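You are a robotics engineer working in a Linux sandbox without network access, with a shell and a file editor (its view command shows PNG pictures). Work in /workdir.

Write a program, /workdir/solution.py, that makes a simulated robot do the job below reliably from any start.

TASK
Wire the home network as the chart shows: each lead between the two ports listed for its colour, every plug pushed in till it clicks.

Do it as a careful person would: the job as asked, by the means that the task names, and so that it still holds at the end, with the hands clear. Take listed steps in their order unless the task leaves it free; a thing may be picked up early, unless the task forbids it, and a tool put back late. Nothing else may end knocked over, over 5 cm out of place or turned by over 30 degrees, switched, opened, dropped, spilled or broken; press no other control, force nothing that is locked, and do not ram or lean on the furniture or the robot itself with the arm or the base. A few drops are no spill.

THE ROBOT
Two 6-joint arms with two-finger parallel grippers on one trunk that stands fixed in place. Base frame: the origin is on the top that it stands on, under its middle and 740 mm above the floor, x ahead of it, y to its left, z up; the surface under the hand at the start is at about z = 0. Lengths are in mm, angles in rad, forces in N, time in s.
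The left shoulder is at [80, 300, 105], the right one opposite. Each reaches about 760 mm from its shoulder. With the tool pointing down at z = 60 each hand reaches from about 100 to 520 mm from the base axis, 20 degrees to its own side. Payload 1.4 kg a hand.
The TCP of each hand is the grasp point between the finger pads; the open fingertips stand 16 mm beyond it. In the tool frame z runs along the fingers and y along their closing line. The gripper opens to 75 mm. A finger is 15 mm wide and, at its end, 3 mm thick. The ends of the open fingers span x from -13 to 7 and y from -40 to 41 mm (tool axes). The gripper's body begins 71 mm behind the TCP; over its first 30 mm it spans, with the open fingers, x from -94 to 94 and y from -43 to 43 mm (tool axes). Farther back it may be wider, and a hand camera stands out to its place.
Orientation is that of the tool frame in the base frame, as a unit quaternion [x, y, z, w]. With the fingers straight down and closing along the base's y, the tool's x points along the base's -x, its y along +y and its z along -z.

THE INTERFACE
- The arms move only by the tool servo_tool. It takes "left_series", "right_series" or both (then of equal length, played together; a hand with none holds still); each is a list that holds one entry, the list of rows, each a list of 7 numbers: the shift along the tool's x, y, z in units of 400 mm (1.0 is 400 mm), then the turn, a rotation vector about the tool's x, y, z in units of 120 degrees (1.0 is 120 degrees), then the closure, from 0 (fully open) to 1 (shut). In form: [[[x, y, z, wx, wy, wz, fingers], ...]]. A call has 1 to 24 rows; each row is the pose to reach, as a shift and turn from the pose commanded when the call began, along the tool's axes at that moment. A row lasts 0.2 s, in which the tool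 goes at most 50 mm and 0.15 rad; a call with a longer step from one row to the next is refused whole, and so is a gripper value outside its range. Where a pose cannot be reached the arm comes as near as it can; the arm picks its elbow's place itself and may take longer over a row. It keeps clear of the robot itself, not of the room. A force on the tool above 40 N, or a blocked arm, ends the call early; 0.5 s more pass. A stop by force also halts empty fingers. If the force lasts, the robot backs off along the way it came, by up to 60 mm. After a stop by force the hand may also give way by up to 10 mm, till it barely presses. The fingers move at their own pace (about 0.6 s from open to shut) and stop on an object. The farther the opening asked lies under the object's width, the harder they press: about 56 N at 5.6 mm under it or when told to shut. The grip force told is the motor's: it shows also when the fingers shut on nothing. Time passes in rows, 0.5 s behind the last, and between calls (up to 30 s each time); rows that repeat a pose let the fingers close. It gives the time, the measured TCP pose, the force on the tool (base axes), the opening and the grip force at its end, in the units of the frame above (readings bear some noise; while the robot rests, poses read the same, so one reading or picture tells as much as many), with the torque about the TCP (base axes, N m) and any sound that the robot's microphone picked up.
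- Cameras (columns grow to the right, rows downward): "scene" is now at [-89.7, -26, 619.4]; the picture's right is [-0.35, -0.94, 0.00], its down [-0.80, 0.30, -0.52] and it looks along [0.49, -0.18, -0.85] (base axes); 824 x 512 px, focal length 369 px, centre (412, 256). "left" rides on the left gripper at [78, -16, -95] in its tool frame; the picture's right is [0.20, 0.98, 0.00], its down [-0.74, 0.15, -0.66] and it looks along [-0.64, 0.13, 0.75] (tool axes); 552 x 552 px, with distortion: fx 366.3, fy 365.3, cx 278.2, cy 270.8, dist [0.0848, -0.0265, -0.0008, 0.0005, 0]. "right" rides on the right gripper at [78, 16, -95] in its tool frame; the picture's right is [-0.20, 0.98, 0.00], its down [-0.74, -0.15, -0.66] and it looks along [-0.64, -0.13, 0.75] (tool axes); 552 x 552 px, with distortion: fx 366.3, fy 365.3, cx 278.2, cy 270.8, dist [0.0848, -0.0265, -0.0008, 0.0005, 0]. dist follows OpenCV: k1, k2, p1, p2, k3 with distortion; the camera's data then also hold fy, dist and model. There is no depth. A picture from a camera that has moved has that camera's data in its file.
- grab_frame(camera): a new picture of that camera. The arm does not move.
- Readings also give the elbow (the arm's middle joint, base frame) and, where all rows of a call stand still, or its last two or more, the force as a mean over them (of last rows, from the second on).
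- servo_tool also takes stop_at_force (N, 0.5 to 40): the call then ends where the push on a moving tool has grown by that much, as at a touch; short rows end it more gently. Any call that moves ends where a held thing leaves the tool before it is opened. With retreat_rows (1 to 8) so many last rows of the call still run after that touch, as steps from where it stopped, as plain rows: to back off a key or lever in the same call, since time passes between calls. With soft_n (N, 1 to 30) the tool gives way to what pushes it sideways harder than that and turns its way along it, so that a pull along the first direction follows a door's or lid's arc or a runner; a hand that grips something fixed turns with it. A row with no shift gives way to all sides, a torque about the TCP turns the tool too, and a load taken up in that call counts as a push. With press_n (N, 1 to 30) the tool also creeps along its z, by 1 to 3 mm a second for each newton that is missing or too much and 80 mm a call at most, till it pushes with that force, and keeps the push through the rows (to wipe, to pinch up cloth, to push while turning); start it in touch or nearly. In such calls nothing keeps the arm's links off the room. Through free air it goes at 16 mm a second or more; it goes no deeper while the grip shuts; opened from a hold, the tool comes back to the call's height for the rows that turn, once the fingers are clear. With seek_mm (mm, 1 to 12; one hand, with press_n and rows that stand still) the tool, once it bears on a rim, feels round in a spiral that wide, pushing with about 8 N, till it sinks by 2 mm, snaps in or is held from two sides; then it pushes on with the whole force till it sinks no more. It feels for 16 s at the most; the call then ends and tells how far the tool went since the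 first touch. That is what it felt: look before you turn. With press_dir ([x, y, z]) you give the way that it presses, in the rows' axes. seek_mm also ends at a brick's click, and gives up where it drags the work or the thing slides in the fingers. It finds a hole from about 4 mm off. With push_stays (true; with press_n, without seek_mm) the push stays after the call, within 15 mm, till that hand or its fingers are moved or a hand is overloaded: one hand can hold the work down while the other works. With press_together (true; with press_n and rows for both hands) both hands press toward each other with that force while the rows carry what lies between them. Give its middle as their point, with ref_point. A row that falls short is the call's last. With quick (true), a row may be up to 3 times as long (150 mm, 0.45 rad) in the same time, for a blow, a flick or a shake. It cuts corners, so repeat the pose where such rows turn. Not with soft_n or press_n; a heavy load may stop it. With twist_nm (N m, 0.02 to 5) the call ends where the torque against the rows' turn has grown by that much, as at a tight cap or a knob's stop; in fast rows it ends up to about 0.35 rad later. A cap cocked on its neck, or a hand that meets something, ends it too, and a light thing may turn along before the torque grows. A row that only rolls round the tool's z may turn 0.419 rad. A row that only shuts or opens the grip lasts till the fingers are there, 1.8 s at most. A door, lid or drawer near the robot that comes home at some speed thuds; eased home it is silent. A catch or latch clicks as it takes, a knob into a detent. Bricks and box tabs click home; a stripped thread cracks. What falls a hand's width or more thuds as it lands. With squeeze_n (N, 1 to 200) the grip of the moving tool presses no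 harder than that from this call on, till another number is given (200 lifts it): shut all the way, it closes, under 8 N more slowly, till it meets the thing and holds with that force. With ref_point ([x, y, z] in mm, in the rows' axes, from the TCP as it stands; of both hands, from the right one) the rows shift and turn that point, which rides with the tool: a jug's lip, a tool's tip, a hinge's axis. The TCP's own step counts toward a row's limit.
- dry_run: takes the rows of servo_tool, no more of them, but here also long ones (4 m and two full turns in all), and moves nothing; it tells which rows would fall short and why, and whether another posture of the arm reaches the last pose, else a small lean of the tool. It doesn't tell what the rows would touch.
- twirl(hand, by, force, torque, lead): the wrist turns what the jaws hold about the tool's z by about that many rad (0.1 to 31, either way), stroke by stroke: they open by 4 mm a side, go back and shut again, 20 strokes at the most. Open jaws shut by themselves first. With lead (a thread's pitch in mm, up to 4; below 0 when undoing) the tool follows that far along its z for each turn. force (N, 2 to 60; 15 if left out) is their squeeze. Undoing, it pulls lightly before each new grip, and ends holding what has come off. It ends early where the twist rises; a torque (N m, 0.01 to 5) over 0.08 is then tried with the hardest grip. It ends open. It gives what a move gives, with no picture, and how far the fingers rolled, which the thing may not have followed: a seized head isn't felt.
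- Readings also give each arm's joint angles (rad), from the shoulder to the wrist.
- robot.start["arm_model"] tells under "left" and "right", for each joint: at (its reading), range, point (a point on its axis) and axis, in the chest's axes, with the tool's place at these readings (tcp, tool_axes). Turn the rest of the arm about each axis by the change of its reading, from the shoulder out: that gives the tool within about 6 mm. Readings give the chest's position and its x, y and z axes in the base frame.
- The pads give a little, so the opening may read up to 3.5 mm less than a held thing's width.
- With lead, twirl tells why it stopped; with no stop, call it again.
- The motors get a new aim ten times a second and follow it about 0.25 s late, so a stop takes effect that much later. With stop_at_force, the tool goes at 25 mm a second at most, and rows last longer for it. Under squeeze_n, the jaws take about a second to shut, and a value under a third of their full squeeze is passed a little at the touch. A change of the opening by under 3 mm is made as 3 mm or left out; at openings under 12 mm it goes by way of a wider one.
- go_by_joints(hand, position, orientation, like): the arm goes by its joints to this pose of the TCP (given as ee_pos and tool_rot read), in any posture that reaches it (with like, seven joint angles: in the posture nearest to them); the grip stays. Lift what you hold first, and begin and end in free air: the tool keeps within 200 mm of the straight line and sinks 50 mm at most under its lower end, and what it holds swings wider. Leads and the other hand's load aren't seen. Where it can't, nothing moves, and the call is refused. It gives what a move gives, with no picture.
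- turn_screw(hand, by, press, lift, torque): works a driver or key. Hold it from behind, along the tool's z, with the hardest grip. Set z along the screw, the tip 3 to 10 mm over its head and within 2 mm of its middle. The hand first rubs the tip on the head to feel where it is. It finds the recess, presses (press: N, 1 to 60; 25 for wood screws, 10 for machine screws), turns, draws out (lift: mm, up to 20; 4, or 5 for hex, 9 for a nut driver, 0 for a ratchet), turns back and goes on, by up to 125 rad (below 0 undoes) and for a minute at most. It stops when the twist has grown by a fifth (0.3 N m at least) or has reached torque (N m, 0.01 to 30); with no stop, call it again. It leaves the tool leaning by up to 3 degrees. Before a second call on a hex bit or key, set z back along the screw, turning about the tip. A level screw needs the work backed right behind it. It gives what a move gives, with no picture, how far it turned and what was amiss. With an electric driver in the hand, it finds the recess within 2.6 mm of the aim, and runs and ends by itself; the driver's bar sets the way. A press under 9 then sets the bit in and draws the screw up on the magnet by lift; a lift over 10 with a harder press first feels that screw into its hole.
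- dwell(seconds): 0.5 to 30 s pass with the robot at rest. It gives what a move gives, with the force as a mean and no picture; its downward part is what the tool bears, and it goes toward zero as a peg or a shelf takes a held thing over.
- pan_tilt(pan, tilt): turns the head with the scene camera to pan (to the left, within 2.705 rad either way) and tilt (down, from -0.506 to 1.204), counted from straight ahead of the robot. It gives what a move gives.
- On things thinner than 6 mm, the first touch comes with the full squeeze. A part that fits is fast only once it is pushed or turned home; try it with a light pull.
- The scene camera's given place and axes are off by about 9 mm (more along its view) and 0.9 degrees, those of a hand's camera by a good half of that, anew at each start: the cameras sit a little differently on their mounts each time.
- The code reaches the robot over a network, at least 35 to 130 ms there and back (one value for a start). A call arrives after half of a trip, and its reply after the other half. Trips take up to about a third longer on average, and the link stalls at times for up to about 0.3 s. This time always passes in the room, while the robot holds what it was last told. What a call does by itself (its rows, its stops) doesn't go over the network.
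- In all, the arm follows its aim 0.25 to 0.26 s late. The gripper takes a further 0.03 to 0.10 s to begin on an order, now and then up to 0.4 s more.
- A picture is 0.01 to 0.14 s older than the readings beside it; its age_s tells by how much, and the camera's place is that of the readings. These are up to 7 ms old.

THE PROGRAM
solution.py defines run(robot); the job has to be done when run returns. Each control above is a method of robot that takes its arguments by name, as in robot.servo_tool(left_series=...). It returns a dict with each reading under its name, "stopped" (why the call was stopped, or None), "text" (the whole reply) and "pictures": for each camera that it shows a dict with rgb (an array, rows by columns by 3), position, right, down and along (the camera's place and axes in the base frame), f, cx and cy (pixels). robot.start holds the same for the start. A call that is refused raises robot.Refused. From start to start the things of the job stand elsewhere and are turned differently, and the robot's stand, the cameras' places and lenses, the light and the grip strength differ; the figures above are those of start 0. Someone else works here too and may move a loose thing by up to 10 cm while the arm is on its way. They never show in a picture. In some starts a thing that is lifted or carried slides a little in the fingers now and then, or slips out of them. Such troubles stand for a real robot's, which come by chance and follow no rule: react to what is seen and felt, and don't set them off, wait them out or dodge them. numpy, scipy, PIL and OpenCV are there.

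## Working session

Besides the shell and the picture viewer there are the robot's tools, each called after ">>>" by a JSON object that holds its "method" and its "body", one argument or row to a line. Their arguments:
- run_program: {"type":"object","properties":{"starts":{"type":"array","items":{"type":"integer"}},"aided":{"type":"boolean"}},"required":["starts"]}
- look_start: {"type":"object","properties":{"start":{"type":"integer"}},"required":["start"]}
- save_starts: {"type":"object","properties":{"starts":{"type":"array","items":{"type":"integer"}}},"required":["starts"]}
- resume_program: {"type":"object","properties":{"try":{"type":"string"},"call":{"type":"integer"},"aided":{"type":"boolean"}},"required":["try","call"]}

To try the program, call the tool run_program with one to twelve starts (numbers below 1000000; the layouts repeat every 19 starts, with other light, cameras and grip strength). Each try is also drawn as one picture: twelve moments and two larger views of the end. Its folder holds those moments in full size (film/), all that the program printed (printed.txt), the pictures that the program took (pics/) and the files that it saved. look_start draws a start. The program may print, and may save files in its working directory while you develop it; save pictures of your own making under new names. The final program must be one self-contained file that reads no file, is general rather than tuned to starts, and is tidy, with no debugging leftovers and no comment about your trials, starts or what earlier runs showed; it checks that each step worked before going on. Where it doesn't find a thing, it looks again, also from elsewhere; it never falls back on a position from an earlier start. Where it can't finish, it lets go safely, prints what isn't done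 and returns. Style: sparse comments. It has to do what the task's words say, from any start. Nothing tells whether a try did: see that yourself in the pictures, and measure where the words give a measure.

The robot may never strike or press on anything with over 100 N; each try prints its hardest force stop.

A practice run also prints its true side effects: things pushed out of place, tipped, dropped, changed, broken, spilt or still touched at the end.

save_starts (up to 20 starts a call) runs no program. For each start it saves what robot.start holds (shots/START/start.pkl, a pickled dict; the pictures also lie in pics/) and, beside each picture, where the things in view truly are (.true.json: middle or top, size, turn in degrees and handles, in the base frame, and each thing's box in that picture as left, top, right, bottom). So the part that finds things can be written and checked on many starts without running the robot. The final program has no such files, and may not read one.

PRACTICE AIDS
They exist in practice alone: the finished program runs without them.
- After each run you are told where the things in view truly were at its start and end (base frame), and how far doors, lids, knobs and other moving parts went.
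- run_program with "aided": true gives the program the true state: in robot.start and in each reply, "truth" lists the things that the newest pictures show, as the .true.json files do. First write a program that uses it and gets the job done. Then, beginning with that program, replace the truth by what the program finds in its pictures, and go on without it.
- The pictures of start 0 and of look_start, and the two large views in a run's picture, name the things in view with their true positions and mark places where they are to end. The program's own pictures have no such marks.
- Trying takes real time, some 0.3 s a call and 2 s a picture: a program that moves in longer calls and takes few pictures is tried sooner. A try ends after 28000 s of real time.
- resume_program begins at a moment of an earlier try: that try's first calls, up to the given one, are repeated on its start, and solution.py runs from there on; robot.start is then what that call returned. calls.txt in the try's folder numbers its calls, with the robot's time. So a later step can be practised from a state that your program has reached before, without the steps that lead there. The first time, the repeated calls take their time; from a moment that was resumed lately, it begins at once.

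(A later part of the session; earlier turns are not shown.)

View /workdir/v/m.png

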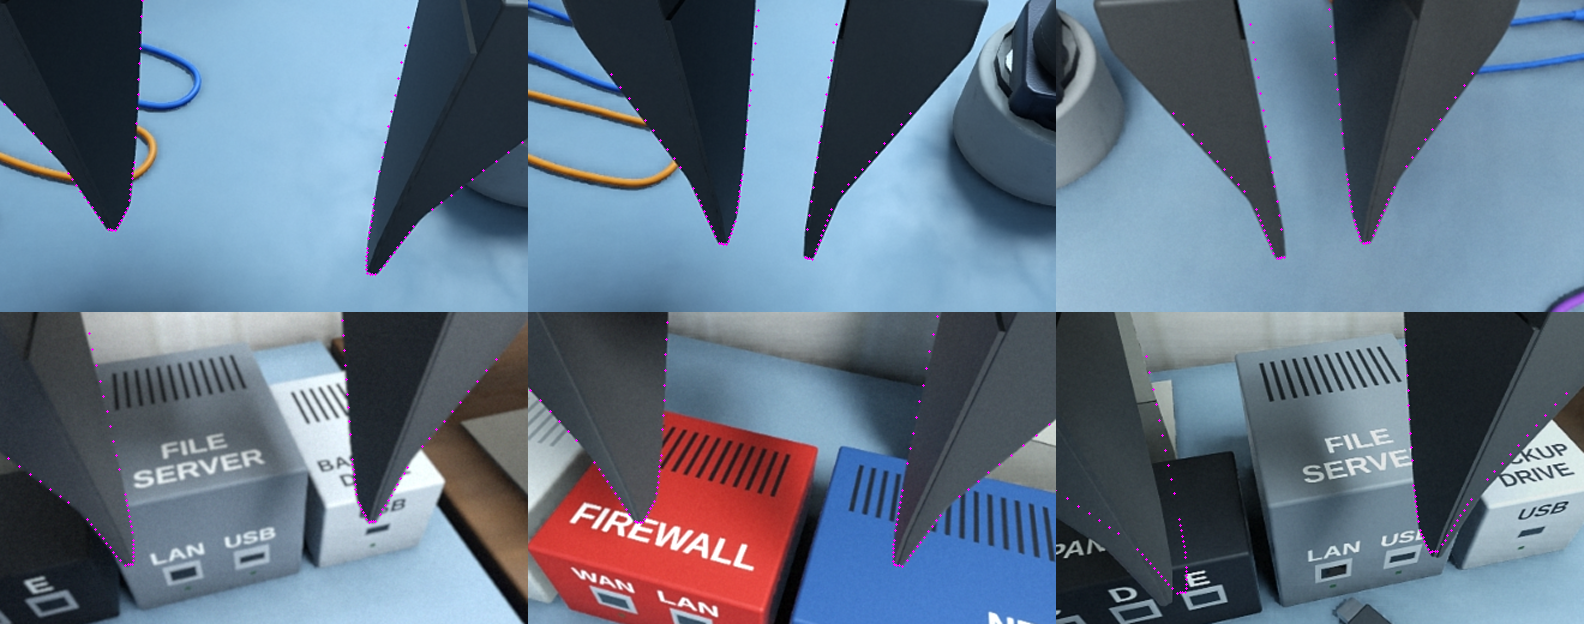

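```bash
cd /workdir; ls -la . src dev runs; cat src/a_geom.py
```

```text
.:
total 40
drwxr-xr-x  9 agent agent 4096 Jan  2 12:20 .
drwxr-xr-x 22 root  root  4096 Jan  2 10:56 ..
drwxr-xr-x  3 agent agent 4096 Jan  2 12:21 dev
drwxr-xr-x  2 agent agent 4096 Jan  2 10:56 pics
drwxr-xr-x  8 agent agent 4096 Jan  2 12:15 runs
drwxr-xr-x 21 agent agent 4096 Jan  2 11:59 shots
-rw-r--r--  1 agent agent  865 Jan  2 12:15 solution.py
drwxr-xr-x  2 agent agent 4096 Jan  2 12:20 src
drwxr-xr-x  3 agent agent 4096 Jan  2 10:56 start0
drwxr-xr-x  2 agent agent 4096 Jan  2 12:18 v

dev:
total 168
drwxr-xr-x 3 agent agent  4096 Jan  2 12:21 .
drwxr-xr-x 9 agent agent  4096 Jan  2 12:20 ..
drwxr-xr-x 2 agent agent  4096 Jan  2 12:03 __pycache__
-rw-r--r-- 1 agent agent   917 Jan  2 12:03 an1.py
-rw-r--r-- 1 agent agent   978 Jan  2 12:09 an2.py
-rw-r--r-- 1 agent agent 65416 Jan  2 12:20 an3.pkl
-rw-r--r-- 1 agent agent   907 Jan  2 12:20 an3.py
-rw-r--r-- 1 agent agent  1074 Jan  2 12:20 an4.py
-rw-r--r-- 1 agent agent  1821 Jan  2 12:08 ba.pkl
-rw-r--r-- 1 agent agent  4712 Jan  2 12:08 ba.py
-rw-r--r-- 1 agent agent  4656 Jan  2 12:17 ba2.py
-rw-r--r-- 1 agent agent  3315 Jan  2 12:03 base.py
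-rw-r--r-- 1 agent agent    39 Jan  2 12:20 build.sh
-rw-r--r-- 1 agent agent  1455 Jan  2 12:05 cam.py
-rw-r--r-- 1 agent agent  3474 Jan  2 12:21 fing.py
-rw-r--r-- 1 agent agent  1104 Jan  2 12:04 mont.py
-rw-r--r-- 1 agent agent   835 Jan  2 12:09 pl.py
-rw-r--r-- 1 agent agent   552 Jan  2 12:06 rect.py
-rw-r--r-- 1 agent agent   599 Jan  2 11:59 sheet.py
-rw-r--r-- 1 agent agent   399 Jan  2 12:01 sheet2.py
-rw-r--r-- 1 agent agent 13672 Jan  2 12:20 sol.py
-rw-r--r-- 1 agent agent  1448 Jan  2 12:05 view.py

runs:
total 32
drwxr-xr-x 8 agent agent 4096 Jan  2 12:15 .
drwxr-xr-x 9 agent agent 4096 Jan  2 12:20 ..
drwxr-xr-x 3 agent agent 4096 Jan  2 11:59 002_start1
drwxr-xr-x 4 agent agent 4096 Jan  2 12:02 003_start0
drwxr-xr-x 4 agent agent 4096 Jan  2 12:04 004_start0
drwxr-xr-x 4 agent agent 4096 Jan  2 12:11 005_start0
drwxr-xr-x 4 agent agent 4096 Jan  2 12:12 006_start0
drwxr-xr-x 4 agent agent 4096 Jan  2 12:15 007_start0

src:
total 28
drwxr-xr-x 2 agent agent 4096 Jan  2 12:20 .
drwxr-xr-x 9 agent agent 4096 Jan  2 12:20 ..
-rw-r--r-- 1 agent agent 5019 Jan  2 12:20 a_geom.py
-rw-r--r-- 1 agent agent 6981 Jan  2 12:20 b_edges.py
-rw-r--r-- 1 agent agent 1672 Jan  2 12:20 c_kin.py
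"""Wires the home network: nine leads, each between the two ports that the chart lists.

Lengths are in mm. Poses are 4x4 matrices. The row frame stands on the table under the middle
of the switch's face: x into the devices, y to the left, z up. A plug's frame is at the tip of
its nose: x the way it points, z toward its latch.
"""
import cv2
import numpy as np
from scipy.ndimage import gaussian_filter1d
from scipy.spatial.transform import Rotation

CHART = {
    "red": ("modem LAN", "firewall WAN"),
    "yellow": ("firewall LAN", "switch 1"),
    "green": ("switch 3", "panel B"),
    "orange": ("switch 4", "panel A"),
    "blue": ("switch 5", "panel D"),
    "pink": ("switch 6", "panel E"),
    "purple": ("switch 7", "panel C"),
    "teal": ("switch 8", "server LAN"),
    "black": ("server USB", "backup USB"),
}

# The equipment: each port's y, and each device's left and right y, height and colour.
PORTS = {
    "modem LAN": 289.8, "firewall WAN": 215.4, "firewall LAN": 179.1,
    **{f"switch {i + 1}": 109.2 - 31.2 * i for i in range(8)},
    **{f"panel {c}": -173.0 - 31.2 * i for i, c in enumerate("ABCDE")},
    "server LAN": -360.8, "server USB": -397.1, "backup USB": -467.8,
}
DEVICES = {
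    "modem": (323.0, 256.0, 54.0, (215, 215, 215)),
    "firewall": (246.0, 148.0, 54.0, (190, 35, 35)),
    "switch": (137.0, -137.0, 54.0, (30, 70, 160)),
    "panel": (-148.0, -323.0, 54.0, (30, 30, 32)),
    "server": (-333.0, -425.0, 83.0, (115, 120, 128)),
    "backup": (-435.0, -501.0, 54.0, (200, 200, 205)),
}
PORT_Z = 27.0
PORT_FRAME = (18.7, 16.8)
PORT_HOLE = {False: (13.0, 9.0), True: (13.1, 5.5)}

DEG = np.pi / 180


def unit(v):
    v = np.asarray(v, float)
    return v / np.maximum(np.linalg.norm(v, axis=-1, keepdims=True), 1e-12)


def pose(rot=None, pos=(0, 0, 0)):
    T = np.eye(4)
    if rot is not None:
        T[:3, :3] = rot
    T[:3, 3] = pos
    return T


def shift(x=0.0, y=0.0, z=0.0):
    return pose(None, (x, y, z))


def twist(v):
    """The pose of a six-vector: shift, then rotation vector."""
    return pose(cv2.Rodrigues(np.asarray(v[3:6], float))[0], v[:3])


def untwist(T):
    return np.r_[T[:3, 3], Rotation.from_matrix(T[:3, :3]).as_rotvec()]


def turn(yaw=0.0, pitch=0.0, roll=0.0):
    return pose(Rotation.from_euler("ZYX", [yaw, pitch, roll]).as_matrix())


def angles(T):
    return Rotation.from_matrix(T[:3, :3]).as_euler("ZYX")


def inv(T):
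    return pose(T[:3, :3].T, -T[:3, :3].T @ T[:3, 3])


def carry(T, points):
    return np.asarray(points, float) @ T[:3, :3].T + T[:3, 3]


def wrap(a):
    return (a + np.pi) % (2 * np.pi) - np.pi


def sample(image, uv):
    flat = np.asarray(uv, np.float32).reshape(-1, uv.shape[-2], 2)
    out = cv2.remap(image, flat, None, cv2.INTER_LINEAR, borderMode=cv2.BORDER_REPLICATE)
    return out.reshape(uv.shape[:-1] + image.shape[2:])


class View:
    """A picture, turned upright, with its lens and the camera's pose in the frame in use."""

    def __init__(self, picture):
        self.rgb = np.asarray(picture["rgb"])
        self.size = np.array(self.rgb.shape[1::-1])
        self.focal = np.array([picture["f"], picture.get("fy", picture["f"])], float)
        self.centre = np.array([picture["cx"], picture["cy"]], float)
        self.dist = np.array(picture.get("dist", np.zeros(5)), float)
        axes = np.array([picture["right"], picture["down"], picture["along"]], float).T
        if "dist" in picture:
            self.rgb = self.rgb[::-1, ::-1]
            self.centre = self.size - 1 - self.centre
            self.dist = self.dist * [1, 1, -1, -1, 1]
            axes = axes * [-1, -1, 1]
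        self.rgb = np.ascontiguousarray(self.rgb, np.float32)
        self.told = pose(Rotation.from_matrix(axes).as_matrix(), picture["position"])
        self.T = self.told
        self.hand = np.zeros(self.rgb.shape[:2], np.uint8)

    def pixels(self, X):
        depth = np.maximum(X[..., 2], 1.0)
        x, y = X[..., 0] / depth, X[..., 1] / depth
        k1, k2, p1, p2, k3 = self.dist
        r2 = np.minimum(x * x + y * y, 1.6)
        gain = 1 + r2 * (k1 + r2 * (k2 + r2 * k3))
        u = x * gain + 2 * p1 * x * y + p2 * (r2 + 2 * x * x)
        v = y * gain + 2 * p2 * x * y + p1 * (r2 + 2 * y * y)
        return np.stack([u, v], -1) * self.focal + self.centre

    def project(self, points):
        return self.pixels(carry(inv(self.T), points))

    def on_plane(self, uv, z):
        K = np.array([[self.focal[0], 0, self.centre[0]], [0, self.focal[1], self.centre[1]], [0, 0, 1]])
        xy = cv2.undistortPoints(np.asarray(uv, float).reshape(-1, 1, 2), K, self.dist)[:, 0]
        rays = np.c_[xy, np.ones(len(xy))] @ self.T[:3, :3].T
        return self.T[:3, 3] + rays * ((z - self.T[2, 3]) / np.minimum(rays[:, 2], -1e-3))[:, None]

    def shows(self, uv, margin=3):
        inside = ((uv > margin) & (uv < self.size - 1 - margin)).all(-1)
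        at = np.clip(np.round(uv), 0, self.size - 1).astype(int)
        return inside & (self.hand[at[..., 1], at[..., 0]] == 0)
```

```bash
cd /workdir; cat src/b_edges.py src/c_kin.py; cat dev/build.sh
```

```text
# ---------------------------------------------------------------- fitting outlines to a picture

class Outline:
    """Points on a thing's edges, each with the edge's direction, the way outward and a kind."""

    def __init__(self):
        self.parts = []

    def line(self, a, b, out, kind, count):
        a, b = np.asarray(a, float), np.asarray(b, float)
        steps = np.linspace(0.12, 0.88, count)[:, None]
        each = np.ones((count, 1))
        self.parts.append(np.hstack([a + steps * (b - a), each * unit(b - a), each * out, each * kind]))

    def array(self):
        return np.vstack(self.parts)


def across(view, T, edges):
    """Where the edge points fall in the picture, and the outward normals there."""
    uv = view.pixels(carry(T, edges[:, :3]))
    along = view.pixels(carry(T, edges[:, :3] + 0.1 * edges[:, 3:6])) - uv
    out = view.pixels(carry(T, edges[:, :3] + 0.1 * edges[:, 6:9])) - uv
    normal = unit(along[:, ::-1] * [1, -1])
    return uv, normal * np.where((normal * out).sum(1) < 0, -1, 1)[:, None]


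def fit_outline(view, T, outline, respond, prior, sigma, reaches, pivot=None, noise=0.45):
    """Refines T (thing to camera) by its edges.

    The prior pose has the spread sigma along the axes of pivot, a frame of the thing.
    Gives the pose, its information about pivot, the edge points in view and which of them fit.
    """
    pivot = np.eye(4) if pivot is None else pivot
    back = inv(pivot)
    weight = np.diag(1 / np.asarray(sigma, float) ** 2)
    x = untwist(inv(prior @ pivot) @ T @ pivot)
    info, edges, good = weight, np.zeros((0, 10)), np.zeros(0, bool)
    for reach in reaches:
        edges = outline(T)
        uv, normal = across(view, T, edges)
        seen = view.shows(uv) & view.shows(uv + 2 * normal) & view.shows(uv - 2 * normal)
        edges, uv, normal = edges[seen], uv[seen], normal[seen]
        good = np.zeros(len(edges), bool)
        if len(edges) < 6:
            break
        steps = np.arange(-reach - 3, reach + 3.01, 0.5)
        strength = respond(view, uv[:, None] + normal[:, None] * steps[:, None], edges[:, 9].astype(int))
        strength, steps = strength[:, 5:-5], steps[5:-5]
        peak = (strength[:, 1:-1] >= strength[:, :-2]) & (strength[:, 1:-1] > strength[:, 2:])
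        merit = peak * strength[:, 1:-1] * np.exp(-0.5 * (steps[1:-1] / reach) ** 2)
        k, rows = merit.argmax(1) + 1, np.arange(len(edges))
        a, b, c = strength[rows, k - 1], strength[rows, k], strength[rows, k + 1]
        found = (merit.max(1) > 0) & (b > 1)
        offset = steps[k] + 0.25 * np.clip((a - c) / np.minimum(a - 2 * b + c, -1e-9), -1, 1)
        target = (uv * normal).sum(1) + offset

        def misfit(v):
            return (view.pixels(carry(prior @ pivot @ twist(v) @ back, edges[:, :3])) * normal).sum(1) - target

        r = misfit(x)
        J = np.array([(misfit(x + 1e-4 * e) - r) / 1e-4 for e in np.eye(6)]).T
        dx = np.zeros(6)
        for scale in np.geomspace(reach, max(0.5, reach / 4), 6):
            w = found * np.minimum(b / 3, 1) / (1 + ((r + J @ dx) / scale) ** 2) ** 2 / noise ** 2
            info = J.T @ (J * w[:, None]) + weight
            dx = -np.linalg.solve(info, J.T @ (w * r) + weight @ x)
        x = x + dx
        good = found & (np.abs(r + J @ dx) < 0.9)
        T = prior @ pivot @ twist(x) @ back
    return T, info, edges, good


def slope(values):
    """Change per pixel along profiles that are sampled every half pixel."""
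    return 2 * gaussian_filter1d(values, 1.2, axis=1, order=1, mode="nearest")


# ---------------------------------------------------------------- the row of devices

HOLE, FRAME, CASE = range(3)


def row_outline():
    o = Outline()
    for name, y in PORTS.items():
        shapes = [(HOLE, PORT_HOLE["USB" in name])]
        if name.split()[0] not in ("modem", "backup"):
            shapes.append((FRAME, PORT_FRAME))
        for kind, (w, h) in shapes:
            for s in (-1, 1):
                z = PORT_Z + s * h / 2
                o.line((0, y - w / 2, z), (0, y + w / 2, z), (0, 0, s), kind, 5)
                side = y + s * w / 2
                o.line((0, side, PORT_Z - h / 2), (0, side, PORT_Z + h / 2), (0, s, 0), kind, 4)
    return o.array()


ROW_EDGES = row_outline()


def row_response(view, uv, kind):
    light = np.log(sample(view.rgb, uv).mean(-1) + 25)
    return slope(light) * np.where(kind == HOLE, 1, -1)[:, None] / 0.035


def face_features(rgb):
    light = cv2.GaussianBlur(np.log(rgb.mean(-1) + 25), (0, 0), 0.9)
    dz, dy = np.gradient(light)
    share = rgb / (rgb.sum(-1, keepdims=True) + 30)
    red = np.clip((share[..., 0] - 0.4) / 0.12, 0, 1)
    blue = np.clip((share[..., 2] - 0.45) / 0.08, 0, 1)
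    return np.dstack([np.tanh(dy * 8), np.tanh(dz * 8), 0.3 * (2 * red - 1), 0.3 * (2 * blue - 1)]).astype(np.float32)


def face_template():
    """The row's face at 1 mm a pixel, from y = 340 and z = 60 on."""
    image = np.full((240, 3440, 3), (70, 85, 100), np.float32)

    def paint(y, z, w, h, colour):
        corner = np.round(4 * np.array([340.5 - y - w / 2, 60.5 - z - h / 2])).astype(int)
        image[max(corner[1], 0):corner[1] + round(4 * h), corner[0]:corner[0] + round(4 * w)] = colour

    for left, right, height, colour in DEVICES.values():
        paint((left + right) / 2, 35, left - right, 70, colour)
    for name, y in PORTS.items():
        paint(y, PORT_Z, *PORT_FRAME, (170, 175, 180))
        paint(y, PORT_Z, *PORT_HOLE["USB" in name], (30, 32, 35))
    return face_features(cv2.resize(image, None, fx=0.25, fy=0.25, interpolation=cv2.INTER_AREA))


FACE = face_template()


def search_row(view, guesses, reach):
    """The camera pose in the row frame that fits best, from guesses shifted in y and z."""
    z, y = np.meshgrid(np.arange(60 + reach[1], -reach[1], -1.0), np.arange(340 + reach[0], -520 - reach[0], -1.0),
                       indexing="ij")
    grid = np.dstack([0 * y, y, z])
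    best = (-np.inf, None)
    for T in guesses:
        X = carry(inv(T), grid)
        uv = view.pixels(X)
        valid = view.shows(uv) & (X[..., 2] > 40)
        seen = face_features(sample(view.rgb, uv)) * valid[..., None]
        score = cv2.matchTemplate(seen, FACE, cv2.TM_CCORR)
        _, top, _, (du, dv) = cv2.minMaxLoc(score)
        if top > best[0]:
            best = (top, shift(0, du - reach[0], dv - reach[1]) @ T)
    return best[1]


def fit_row(view, start, prior, sigma, pivot, reaches, skip=()):
    """The camera pose in the row frame, by the ports' edges. Pivot is a frame of the camera."""
    free = np.ones(len(ROW_EDGES), bool)
    for name in skip:
        free &= np.abs(ROW_EDGES[:, 1] - PORTS[name]) > 12
    edges = ROW_EDGES[free & (carry(inv(start), ROW_EDGES[:, :3])[:, 2] > 40)]
    T, info, edges, good = fit_outline(view, inv(start), lambda T: edges, row_response, inv(prior), sigma, reaches,
                                       prior @ pivot)
    return inv(T), info, edges, good


# ---------------------------------------------------------------- kinematics

JOINTS = [0, 1, 3, 4, 5, 6]


class Chain:
    def __init__(self, model, chest):
        self.at = np.array(model["at"])[JOINTS]
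        self.points = np.array(model["point"])[JOINTS] + chest
        self.axes = unit(np.array(model["axis"])[JOINTS])
        self.limits = np.array(model["range"])[JOINTS]
        self.tool = pose(Rotation.from_matrix(np.array(model["tool_axes"]).T).as_matrix(), model["tcp"] + chest)

    def forward(self, q):
        """The tool's pose and the Jacobian at the TCP."""
        T, axes, points = np.eye(4), [], []
        for axis, point, angle in zip(self.axes, self.points, q - self.at):
            axes.append(T[:3, :3] @ axis)
            points.append(carry(T, point))
            rot = cv2.Rodrigues(axis * angle)[0]
            T = T @ pose(rot, point - rot @ point)
        T = T @ self.tool
        axes = np.array(axes)
        return T, np.vstack([np.cross(axes, T[:3, 3] - np.array(points)).T, axes.T])

    def inverse(self, T, q):
        """The joint angles for a pose, and how far they fall short of it."""
        scale = np.array([1, 1, 1, 150, 150, 150.0])
        for _ in range(50):
            now, J = self.forward(q)
            miss = scale * np.r_[T[:3, 3] - now[:3, 3], Rotation.from_matrix(T[:3, :3] @ now[:3, :3].T).as_rotvec()]
            if np.linalg.norm(miss) < 0.01:
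                break
            J = J * scale[:, None]
            step = np.linalg.solve(J.T @ J + 20 * np.eye(6), J.T @ miss)
            q = np.clip(q + step * min(1, 0.4 / np.abs(step).max()), *self.limits.T)
        return q, np.linalg.norm(miss)
cd /workdir; cat src/*.py > dev/sol.py
```

```bash
cd /workdir; cat dev/base.py dev/view.py dev/fing.py; cat solution.py
```

```text
import numpy as np, pickle, time, os
from scipy.spatial.transform import Rotation as Rot
np.set_printoptions(precision=2, suppress=True, linewidth=200)
DOWN=np.diag([-1.,1.,-1.])
def orient(yaw=0,pitch=0,roll=0):
    # pitch>0: fingers point forward; roll about the forward axis
    return Rot.from_euler('ZXY',[yaw,roll,-pitch],degrees=True).as_matrix()@DOWN
def angles(R):
    y,r,p=Rot.from_matrix(R@DOWN).as_euler('ZXY',degrees=True)
    return np.array([y,-p,r])
class Rig:
    def __init__(s,robot):
        s.robot=robot; s.r=dict(robot.start); s.log=[]; s.grip={'left':0.,'right':0.}
        s.log.append(('start',None,robot.start))
    def call(s,name,**kw):
        t=time.time()
        r=getattr(s.robot,name)(**kw)
        s.log.append((name,kw,r)); s.r.update(r); s.dt=time.time()-t
        return r
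    def pose(s,h):
        return np.array(s.r[h+'_ee_pos'],float),Rot.from_quat(s.r[h+'_tool_rot']).as_matrix()
    def show(s,h,tag=''):
        p,R=s.pose(h); r=s.r
        print(f"[{len(s.log)-1}] {tag} t={r['clock']:.1f} dt={s.dt:.1f}",h,p,angles(R),'F',r[h+'_ft_force'],'T',r[h+'_ft_torque'],'w',r[h+'_width'],r[h+'_gripper_force'],'stop',r['stopped'],'pics',list(r.get('pictures') or []))
    def rows(s,h,p,R,step=30,turn=0.12,hold=0,grip=None):
        p0,R0=s.pose(h)
        if p is None:p=p0
        if R is None:R=R0
        d=R0.T@(np.array(p)-p0); w=Rot.from_matrix(R0.T@R).as_rotvec()
        n=max(1,int(np.ceil(max(np.linalg.norm(d)/step,np.linalg.norm(w)/turn))))
        if grip is not None: s.grip[h]=grip
        rows=[[*(d*k/n/400),*(w*k/n/(2*np.pi/3)),s.grip[h]] for k in range(1,n+1)]
        rows+= [rows[-1]]*hold
        return [[float(x) for x in r] for r in rows]
    def move(s,h,p=None,R=None,step=30,turn=0.12,hold=0,grip=None,**kw):
        return s.call('servo_tool',**{h+'_series':[s.rows(h,p,R,step,turn,hold,grip)]},**kw)
    def shift(s,h,d,**kw):
        return s.move(h,s.pose(h)[0]+np.array(d),None,**kw)
    def save(s):
        pickle.dump(s.log,open('log.pkl','wb'))

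class Kin:
    IDX=[0,1,3,4,5,6]
    def __init__(s,start,h):
        m=start['arm_model'][h]; c=np.array(start['chest position'])
        s.at=np.array(m['at'])[s.IDX]; s.pt=np.array(m['point'])[s.IDX]+c
        ax=np.array(m['axis'])[s.IDX]; s.ax=ax/np.linalg.norm(ax,axis=1)[:,None]
        s.rng=np.array(m['range'])[s.IDX]
        s.tcp=np.array(m['tcp'])+c; s.R=Rot.from_matrix(np.array(m['tool_axes']).T).as_matrix()
    def fk(s,q):
        R=np.eye(3); t=np.zeros(3); A=[];P=[]
        for i in range(6):
            A.append(R@s.ax[i]); P.append(R@s.pt[i]+t)
            Ri=Rot.from_rotvec(s.ax[i]*(q[i]-s.at[i])).as_matrix()
            t=t+R@(s.pt[i]-Ri@s.pt[i]); R=R@Ri
        p=R@s.tcp+t; A=np.array(A); P=np.array(P)
        J=np.vstack([np.cross(A,p-P).T,A.T])
        return p,R@s.R,J
    def ik(s,p,R,q0=None):
        q=np.array(s.at if q0 is None else q0,float)
        W=np.array([1,1,1,200,200,200.])
        for i in range(60):
            p0,R0,J=s.fk(q)
            e=np.r_[p-p0,Rot.from_matrix(R@R0.T).as_rotvec()]*W
            if np.linalg.norm(e)<1e-3:break
            Jw=J*W[:,None]
            dq=np.linalg.solve(Jw.T@Jw+np.eye(6)*10,Jw.T@e)
            q=np.clip(q+dq*min(1,0.4/np.abs(dq).max()),s.rng[:,0],s.rng[:,1])
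        return q,np.linalg.norm(e)
import cv2,numpy as np,sys,glob,pickle
_c={}
def log(run):
    if run not in _c: _c[run]=pickle.load(open(glob.glob(f'/workdir/runs/{run}*')[0]+'/log.pkl','rb'))
    return _c[run]
def pic(run,k,cam=None):
    P=log(run)[k][2]['pictures']
    return P[cam] if cam else list(P.values())[0]
def img(run,k,cam=None):
    im=pic(run,k,cam)['rgb'][:,:,::-1]
    return np.ascontiguousarray(im[::-1,::-1] if im.shape[0]==552 else im)
def crop(im,x,y,w,h,s):
    return cv2.resize(im[y:y+h,x:x+w],None,fx=s,fy=s,interpolation=cv2.INTER_CUBIC)
def tile(ims,cols,out='/workdir/v/m.png',labels=None):
    H=max(i.shape[0] for i in ims);W=max(i.shape[1] for i in ims)
    ims=[cv2.copyMakeBorder(i,0,H-i.shape[0],0,W-i.shape[1],0) for i in ims]
    if labels:
        for i,l in zip(ims,labels): cv2.putText(i,str(l),(5,20),0,0.6,(0,255,255),2)
    while len(ims)%cols: ims.append(np.zeros_like(ims[0]))
    cv2.imwrite(out,np.vstack([np.hstack(ims[i:i+cols]) for i in range(0,len(ims),cols)]))
if __name__=='__main__':
    run=sys.argv[1];cols=int(sys.argv[2]);sc=float(sys.argv[3]);ks=[]
    for a in sys.argv[4:]:
        if '-' in a: lo,hi=map(int,a.split('-')); ks+=[k for k in range(lo,min(hi+1,len(log(run)))) if log(run)[k][2].get('pictures')]
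        else: ks.append(int(a))
    ims=[img(run,k) for k in ks]
    ims=[cv2.resize(i,None,fx=sc*552/i.shape[1],fy=sc*552/i.shape[1],interpolation=cv2.INTER_AREA) for i in ims]
    tile(ims,cols,labels=ks)
from sol import *
from view import log,pic,tile,crop
import pickle
np.set_printoptions(precision=1,suppress=True,linewidth=200)
def outline(m,w,eye):
    x1,z1,x2,bx1,bt1,bz1,bx2,bt2,t0,nx=m
    o=Outline()
    for s in(1,-1):
        P=lambda x,t,z:(x,s*(w/2+t),z)
        if (eye[1]-s*w/2)*s<-3:
            o.line(P(5,0,16),P(-5,0,16),(0,0,1),0,6)
            o.line(P(-5,0,16),P(x1,0,z1),(-1,0,0),0,8)
            o.line(P(x1,0,z1),P(x2,0,-38),(-1,0,0),0,10)
        elif (eye[1]-s*w/2)*s>3 and w>10:
            o.line(P(5,0,16),P(nx,0,-45),(0,-s,0),0,14)
        o.line(P(5,0,16),P(5,t0,16),(1,0,1),0,4)
        o.line(P(5,t0,16),P(bx1,bt1,bz1),(0,s,0),0,10)
        o.line(P(bx1,bt1,bz1),P(bx2,bt2,-45),(0,s,0),0,10)
    return o.array()
def resp(view,uv,kind):
    rgb=sample(view.rgb,uv)
    return slope(np.log(rgb.max(-1)+25))/0.05
def nominal(r,h,v): return inv(pose(Rotation.from_quat(r[h+'_tool_rot']).as_matrix(),r[h+'_ee_pos']))@v.told
m=np.array([-16,0,-40,6,7,-12,9,19,2.2,7.])
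S=[]
for s in range(19):
    d=pickle.load(open(f'../shots/{s}/start.pkl','rb'))
    for h in('left','right'):
        v=View(d['pictures'][h]);S.append([(s,h),nominal(d,h,v),[(v,74.9)]])
L=log('007')
for i,h,ks in[(0,'left',[4,6,8,10]),(1,'right',[17,19,21,23])]:
    S[i][2]=[(View(pic('007',k)),L[k-1][2][h+'_width']) for k in ks]
X=[]
for (s,h),M,vs in S:
    v,w=vs[0];best=(-1e9,)
    gy,gx=np.gradient(cv2.GaussianBlur(np.log(v.rgb.max(-1)+25),(0,0),1.5));G=np.dstack([gx,gy])
    for dz in range(-9,10,3):
        T=shift(0,0,dz)@inv(M);e=outline(m,w,M[:3,3]);uv,n=across(v,T,e)
        D=np.mgrid[-36:37,-36:37].reshape(2,-1).T
        sc=np.tanh(10*(sample(G,uv+D[:,None])*n).sum(-1)).sum(1)
        if sc.max()>best[0]:best=(sc.max(),shift(*(D[sc.argmax()]*115/366),0)@T)
    X.append(untwist(M@best[1]))
X=np.array(X)
for it,reach in enumerate([6,5,4,3,3,2,2,1.5]):
    obs=[]
    for i,(_,M,vs) in enumerate(S):
        for v,w in vs:
            T=inv(M)@twist(X[i]);e=outline(m,w,M[:3,3]);uv,n=across(v,T,e)
            st=np.arange(-reach-3,reach+3.01,.5);g=resp(v,uv[:,None]+n[:,None]*st[:,None],0)[:,5:-5];st=st[5:-5]
            k=g.argmax(1);ok=(k>0)&(k<len(st)-1)&(g.max(1)>1)&v.shows(uv);k=np.clip(k,1,len(st)-2);r=np.arange(len(k));a,b,c=g[r,k-1],g[r,k],g[r,k+1]
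            obs.append((i,v,w,n,(uv*n).sum(1)+st[k]+.25*np.clip((a-c)/np.minimum(a-2*b+c,-1e-9),-1,1),ok*(3 if len(vs)>1 else 1)))
    def res(x):
        mm=x[:10];XX=x[10:].reshape(-1,6)
        r=[((v.pixels(carry(inv(S[i][1])@twist(XX[i]),outline(mm,w,S[i][1][:3,3])[:,:3]))*n).sum(1)-t)*ok/.5 for i,v,w,n,t,ok in obs]
        return np.r_[np.concatenate(r),(XX/[5,5,5,.012,.012,.012]).ravel()]
    x=np.r_[m,X.ravel()];r0=res(x);J=np.array([(res(x+1e-5*e)-r0)/1e-5 for e in np.eye(len(x))]).T;dx=0*x
    for q in range(8):
        w=1/(1+((r0+J@dx)/(reach*1.5))**2)**2;w[-X.size:]=1
        dx=-np.linalg.solve(J.T@(J*w[:,None])+np.eye(len(x))*.3,J.T@(w*r0))
    x+=dx;m=x[:10];X=x[10:].reshape(-1,6);print(np.median(abs(r0[r0!=0]))*.5,m)
for j in(0,1): print(X[j::2].mean(0)*[1,1,1,57,57,57],X[j::2].std(0)*[1,1,1,57,57,57])
print(X[:2]*[1,1,1,57,57,57])
ims=[]
for i,v,w,n,t,ok in [obs[j] for j in(0,2,6,11,14,21)]:
    uv=across(v,inv(S[i][1])@twist(X[i]),outline(m,w,S[i][1][:3,3]))[0]
    im=crop(v.rgb[:,:,::-1].astype(np.uint8),60,120,440,260,1.2)
    for u in uv: cv2.circle(im,tuple(np.round((u-[60,120]+.5)*1.2-.5).astype(int)),1,(255,0,255),-1)
    ims.append(im)
tile(ims,3)
import sys,os
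sys.path.insert(0,'/workdir/dev')
from base import *
def run(robot):
    g=Rig(robot)
    for h,sg in [('left',1),('right',-1)]:
        g.move(h,[300,sg*300,160],orient(0,0))
        g.move(h,[130,sg*130,110],orient(-sg*90,-10),hold=3);g.show(h)
        for c in [0,.35,.7,1]:
            g.grip[h]=c
            g.call('servo_tool',**{h+'_series':[[[0,0,0,0,0,0,c]]*3]});g.call('grab_frame',camera=h)
        g.call('pan_tilt',pan=sg*.5,tilt=1.1);g.call('grab_frame',camera='scene')
        g.move(h,[300,sg*300,160],orient(0,0))
    g.move('left',[300,100,100],orient(0,0));g.call('pan_tilt',pan=0,tilt=.9);g.call('grab_frame',camera='scene')
    g.move('left',[300,100,100],orient(0,0),grip=0,hold=4);g.call('grab_frame',camera='scene')
    g.move('left',[300,100,100],orient(-90,0),grip=0,hold=4);g.call('grab_frame',camera='scene')
    g.save()
```

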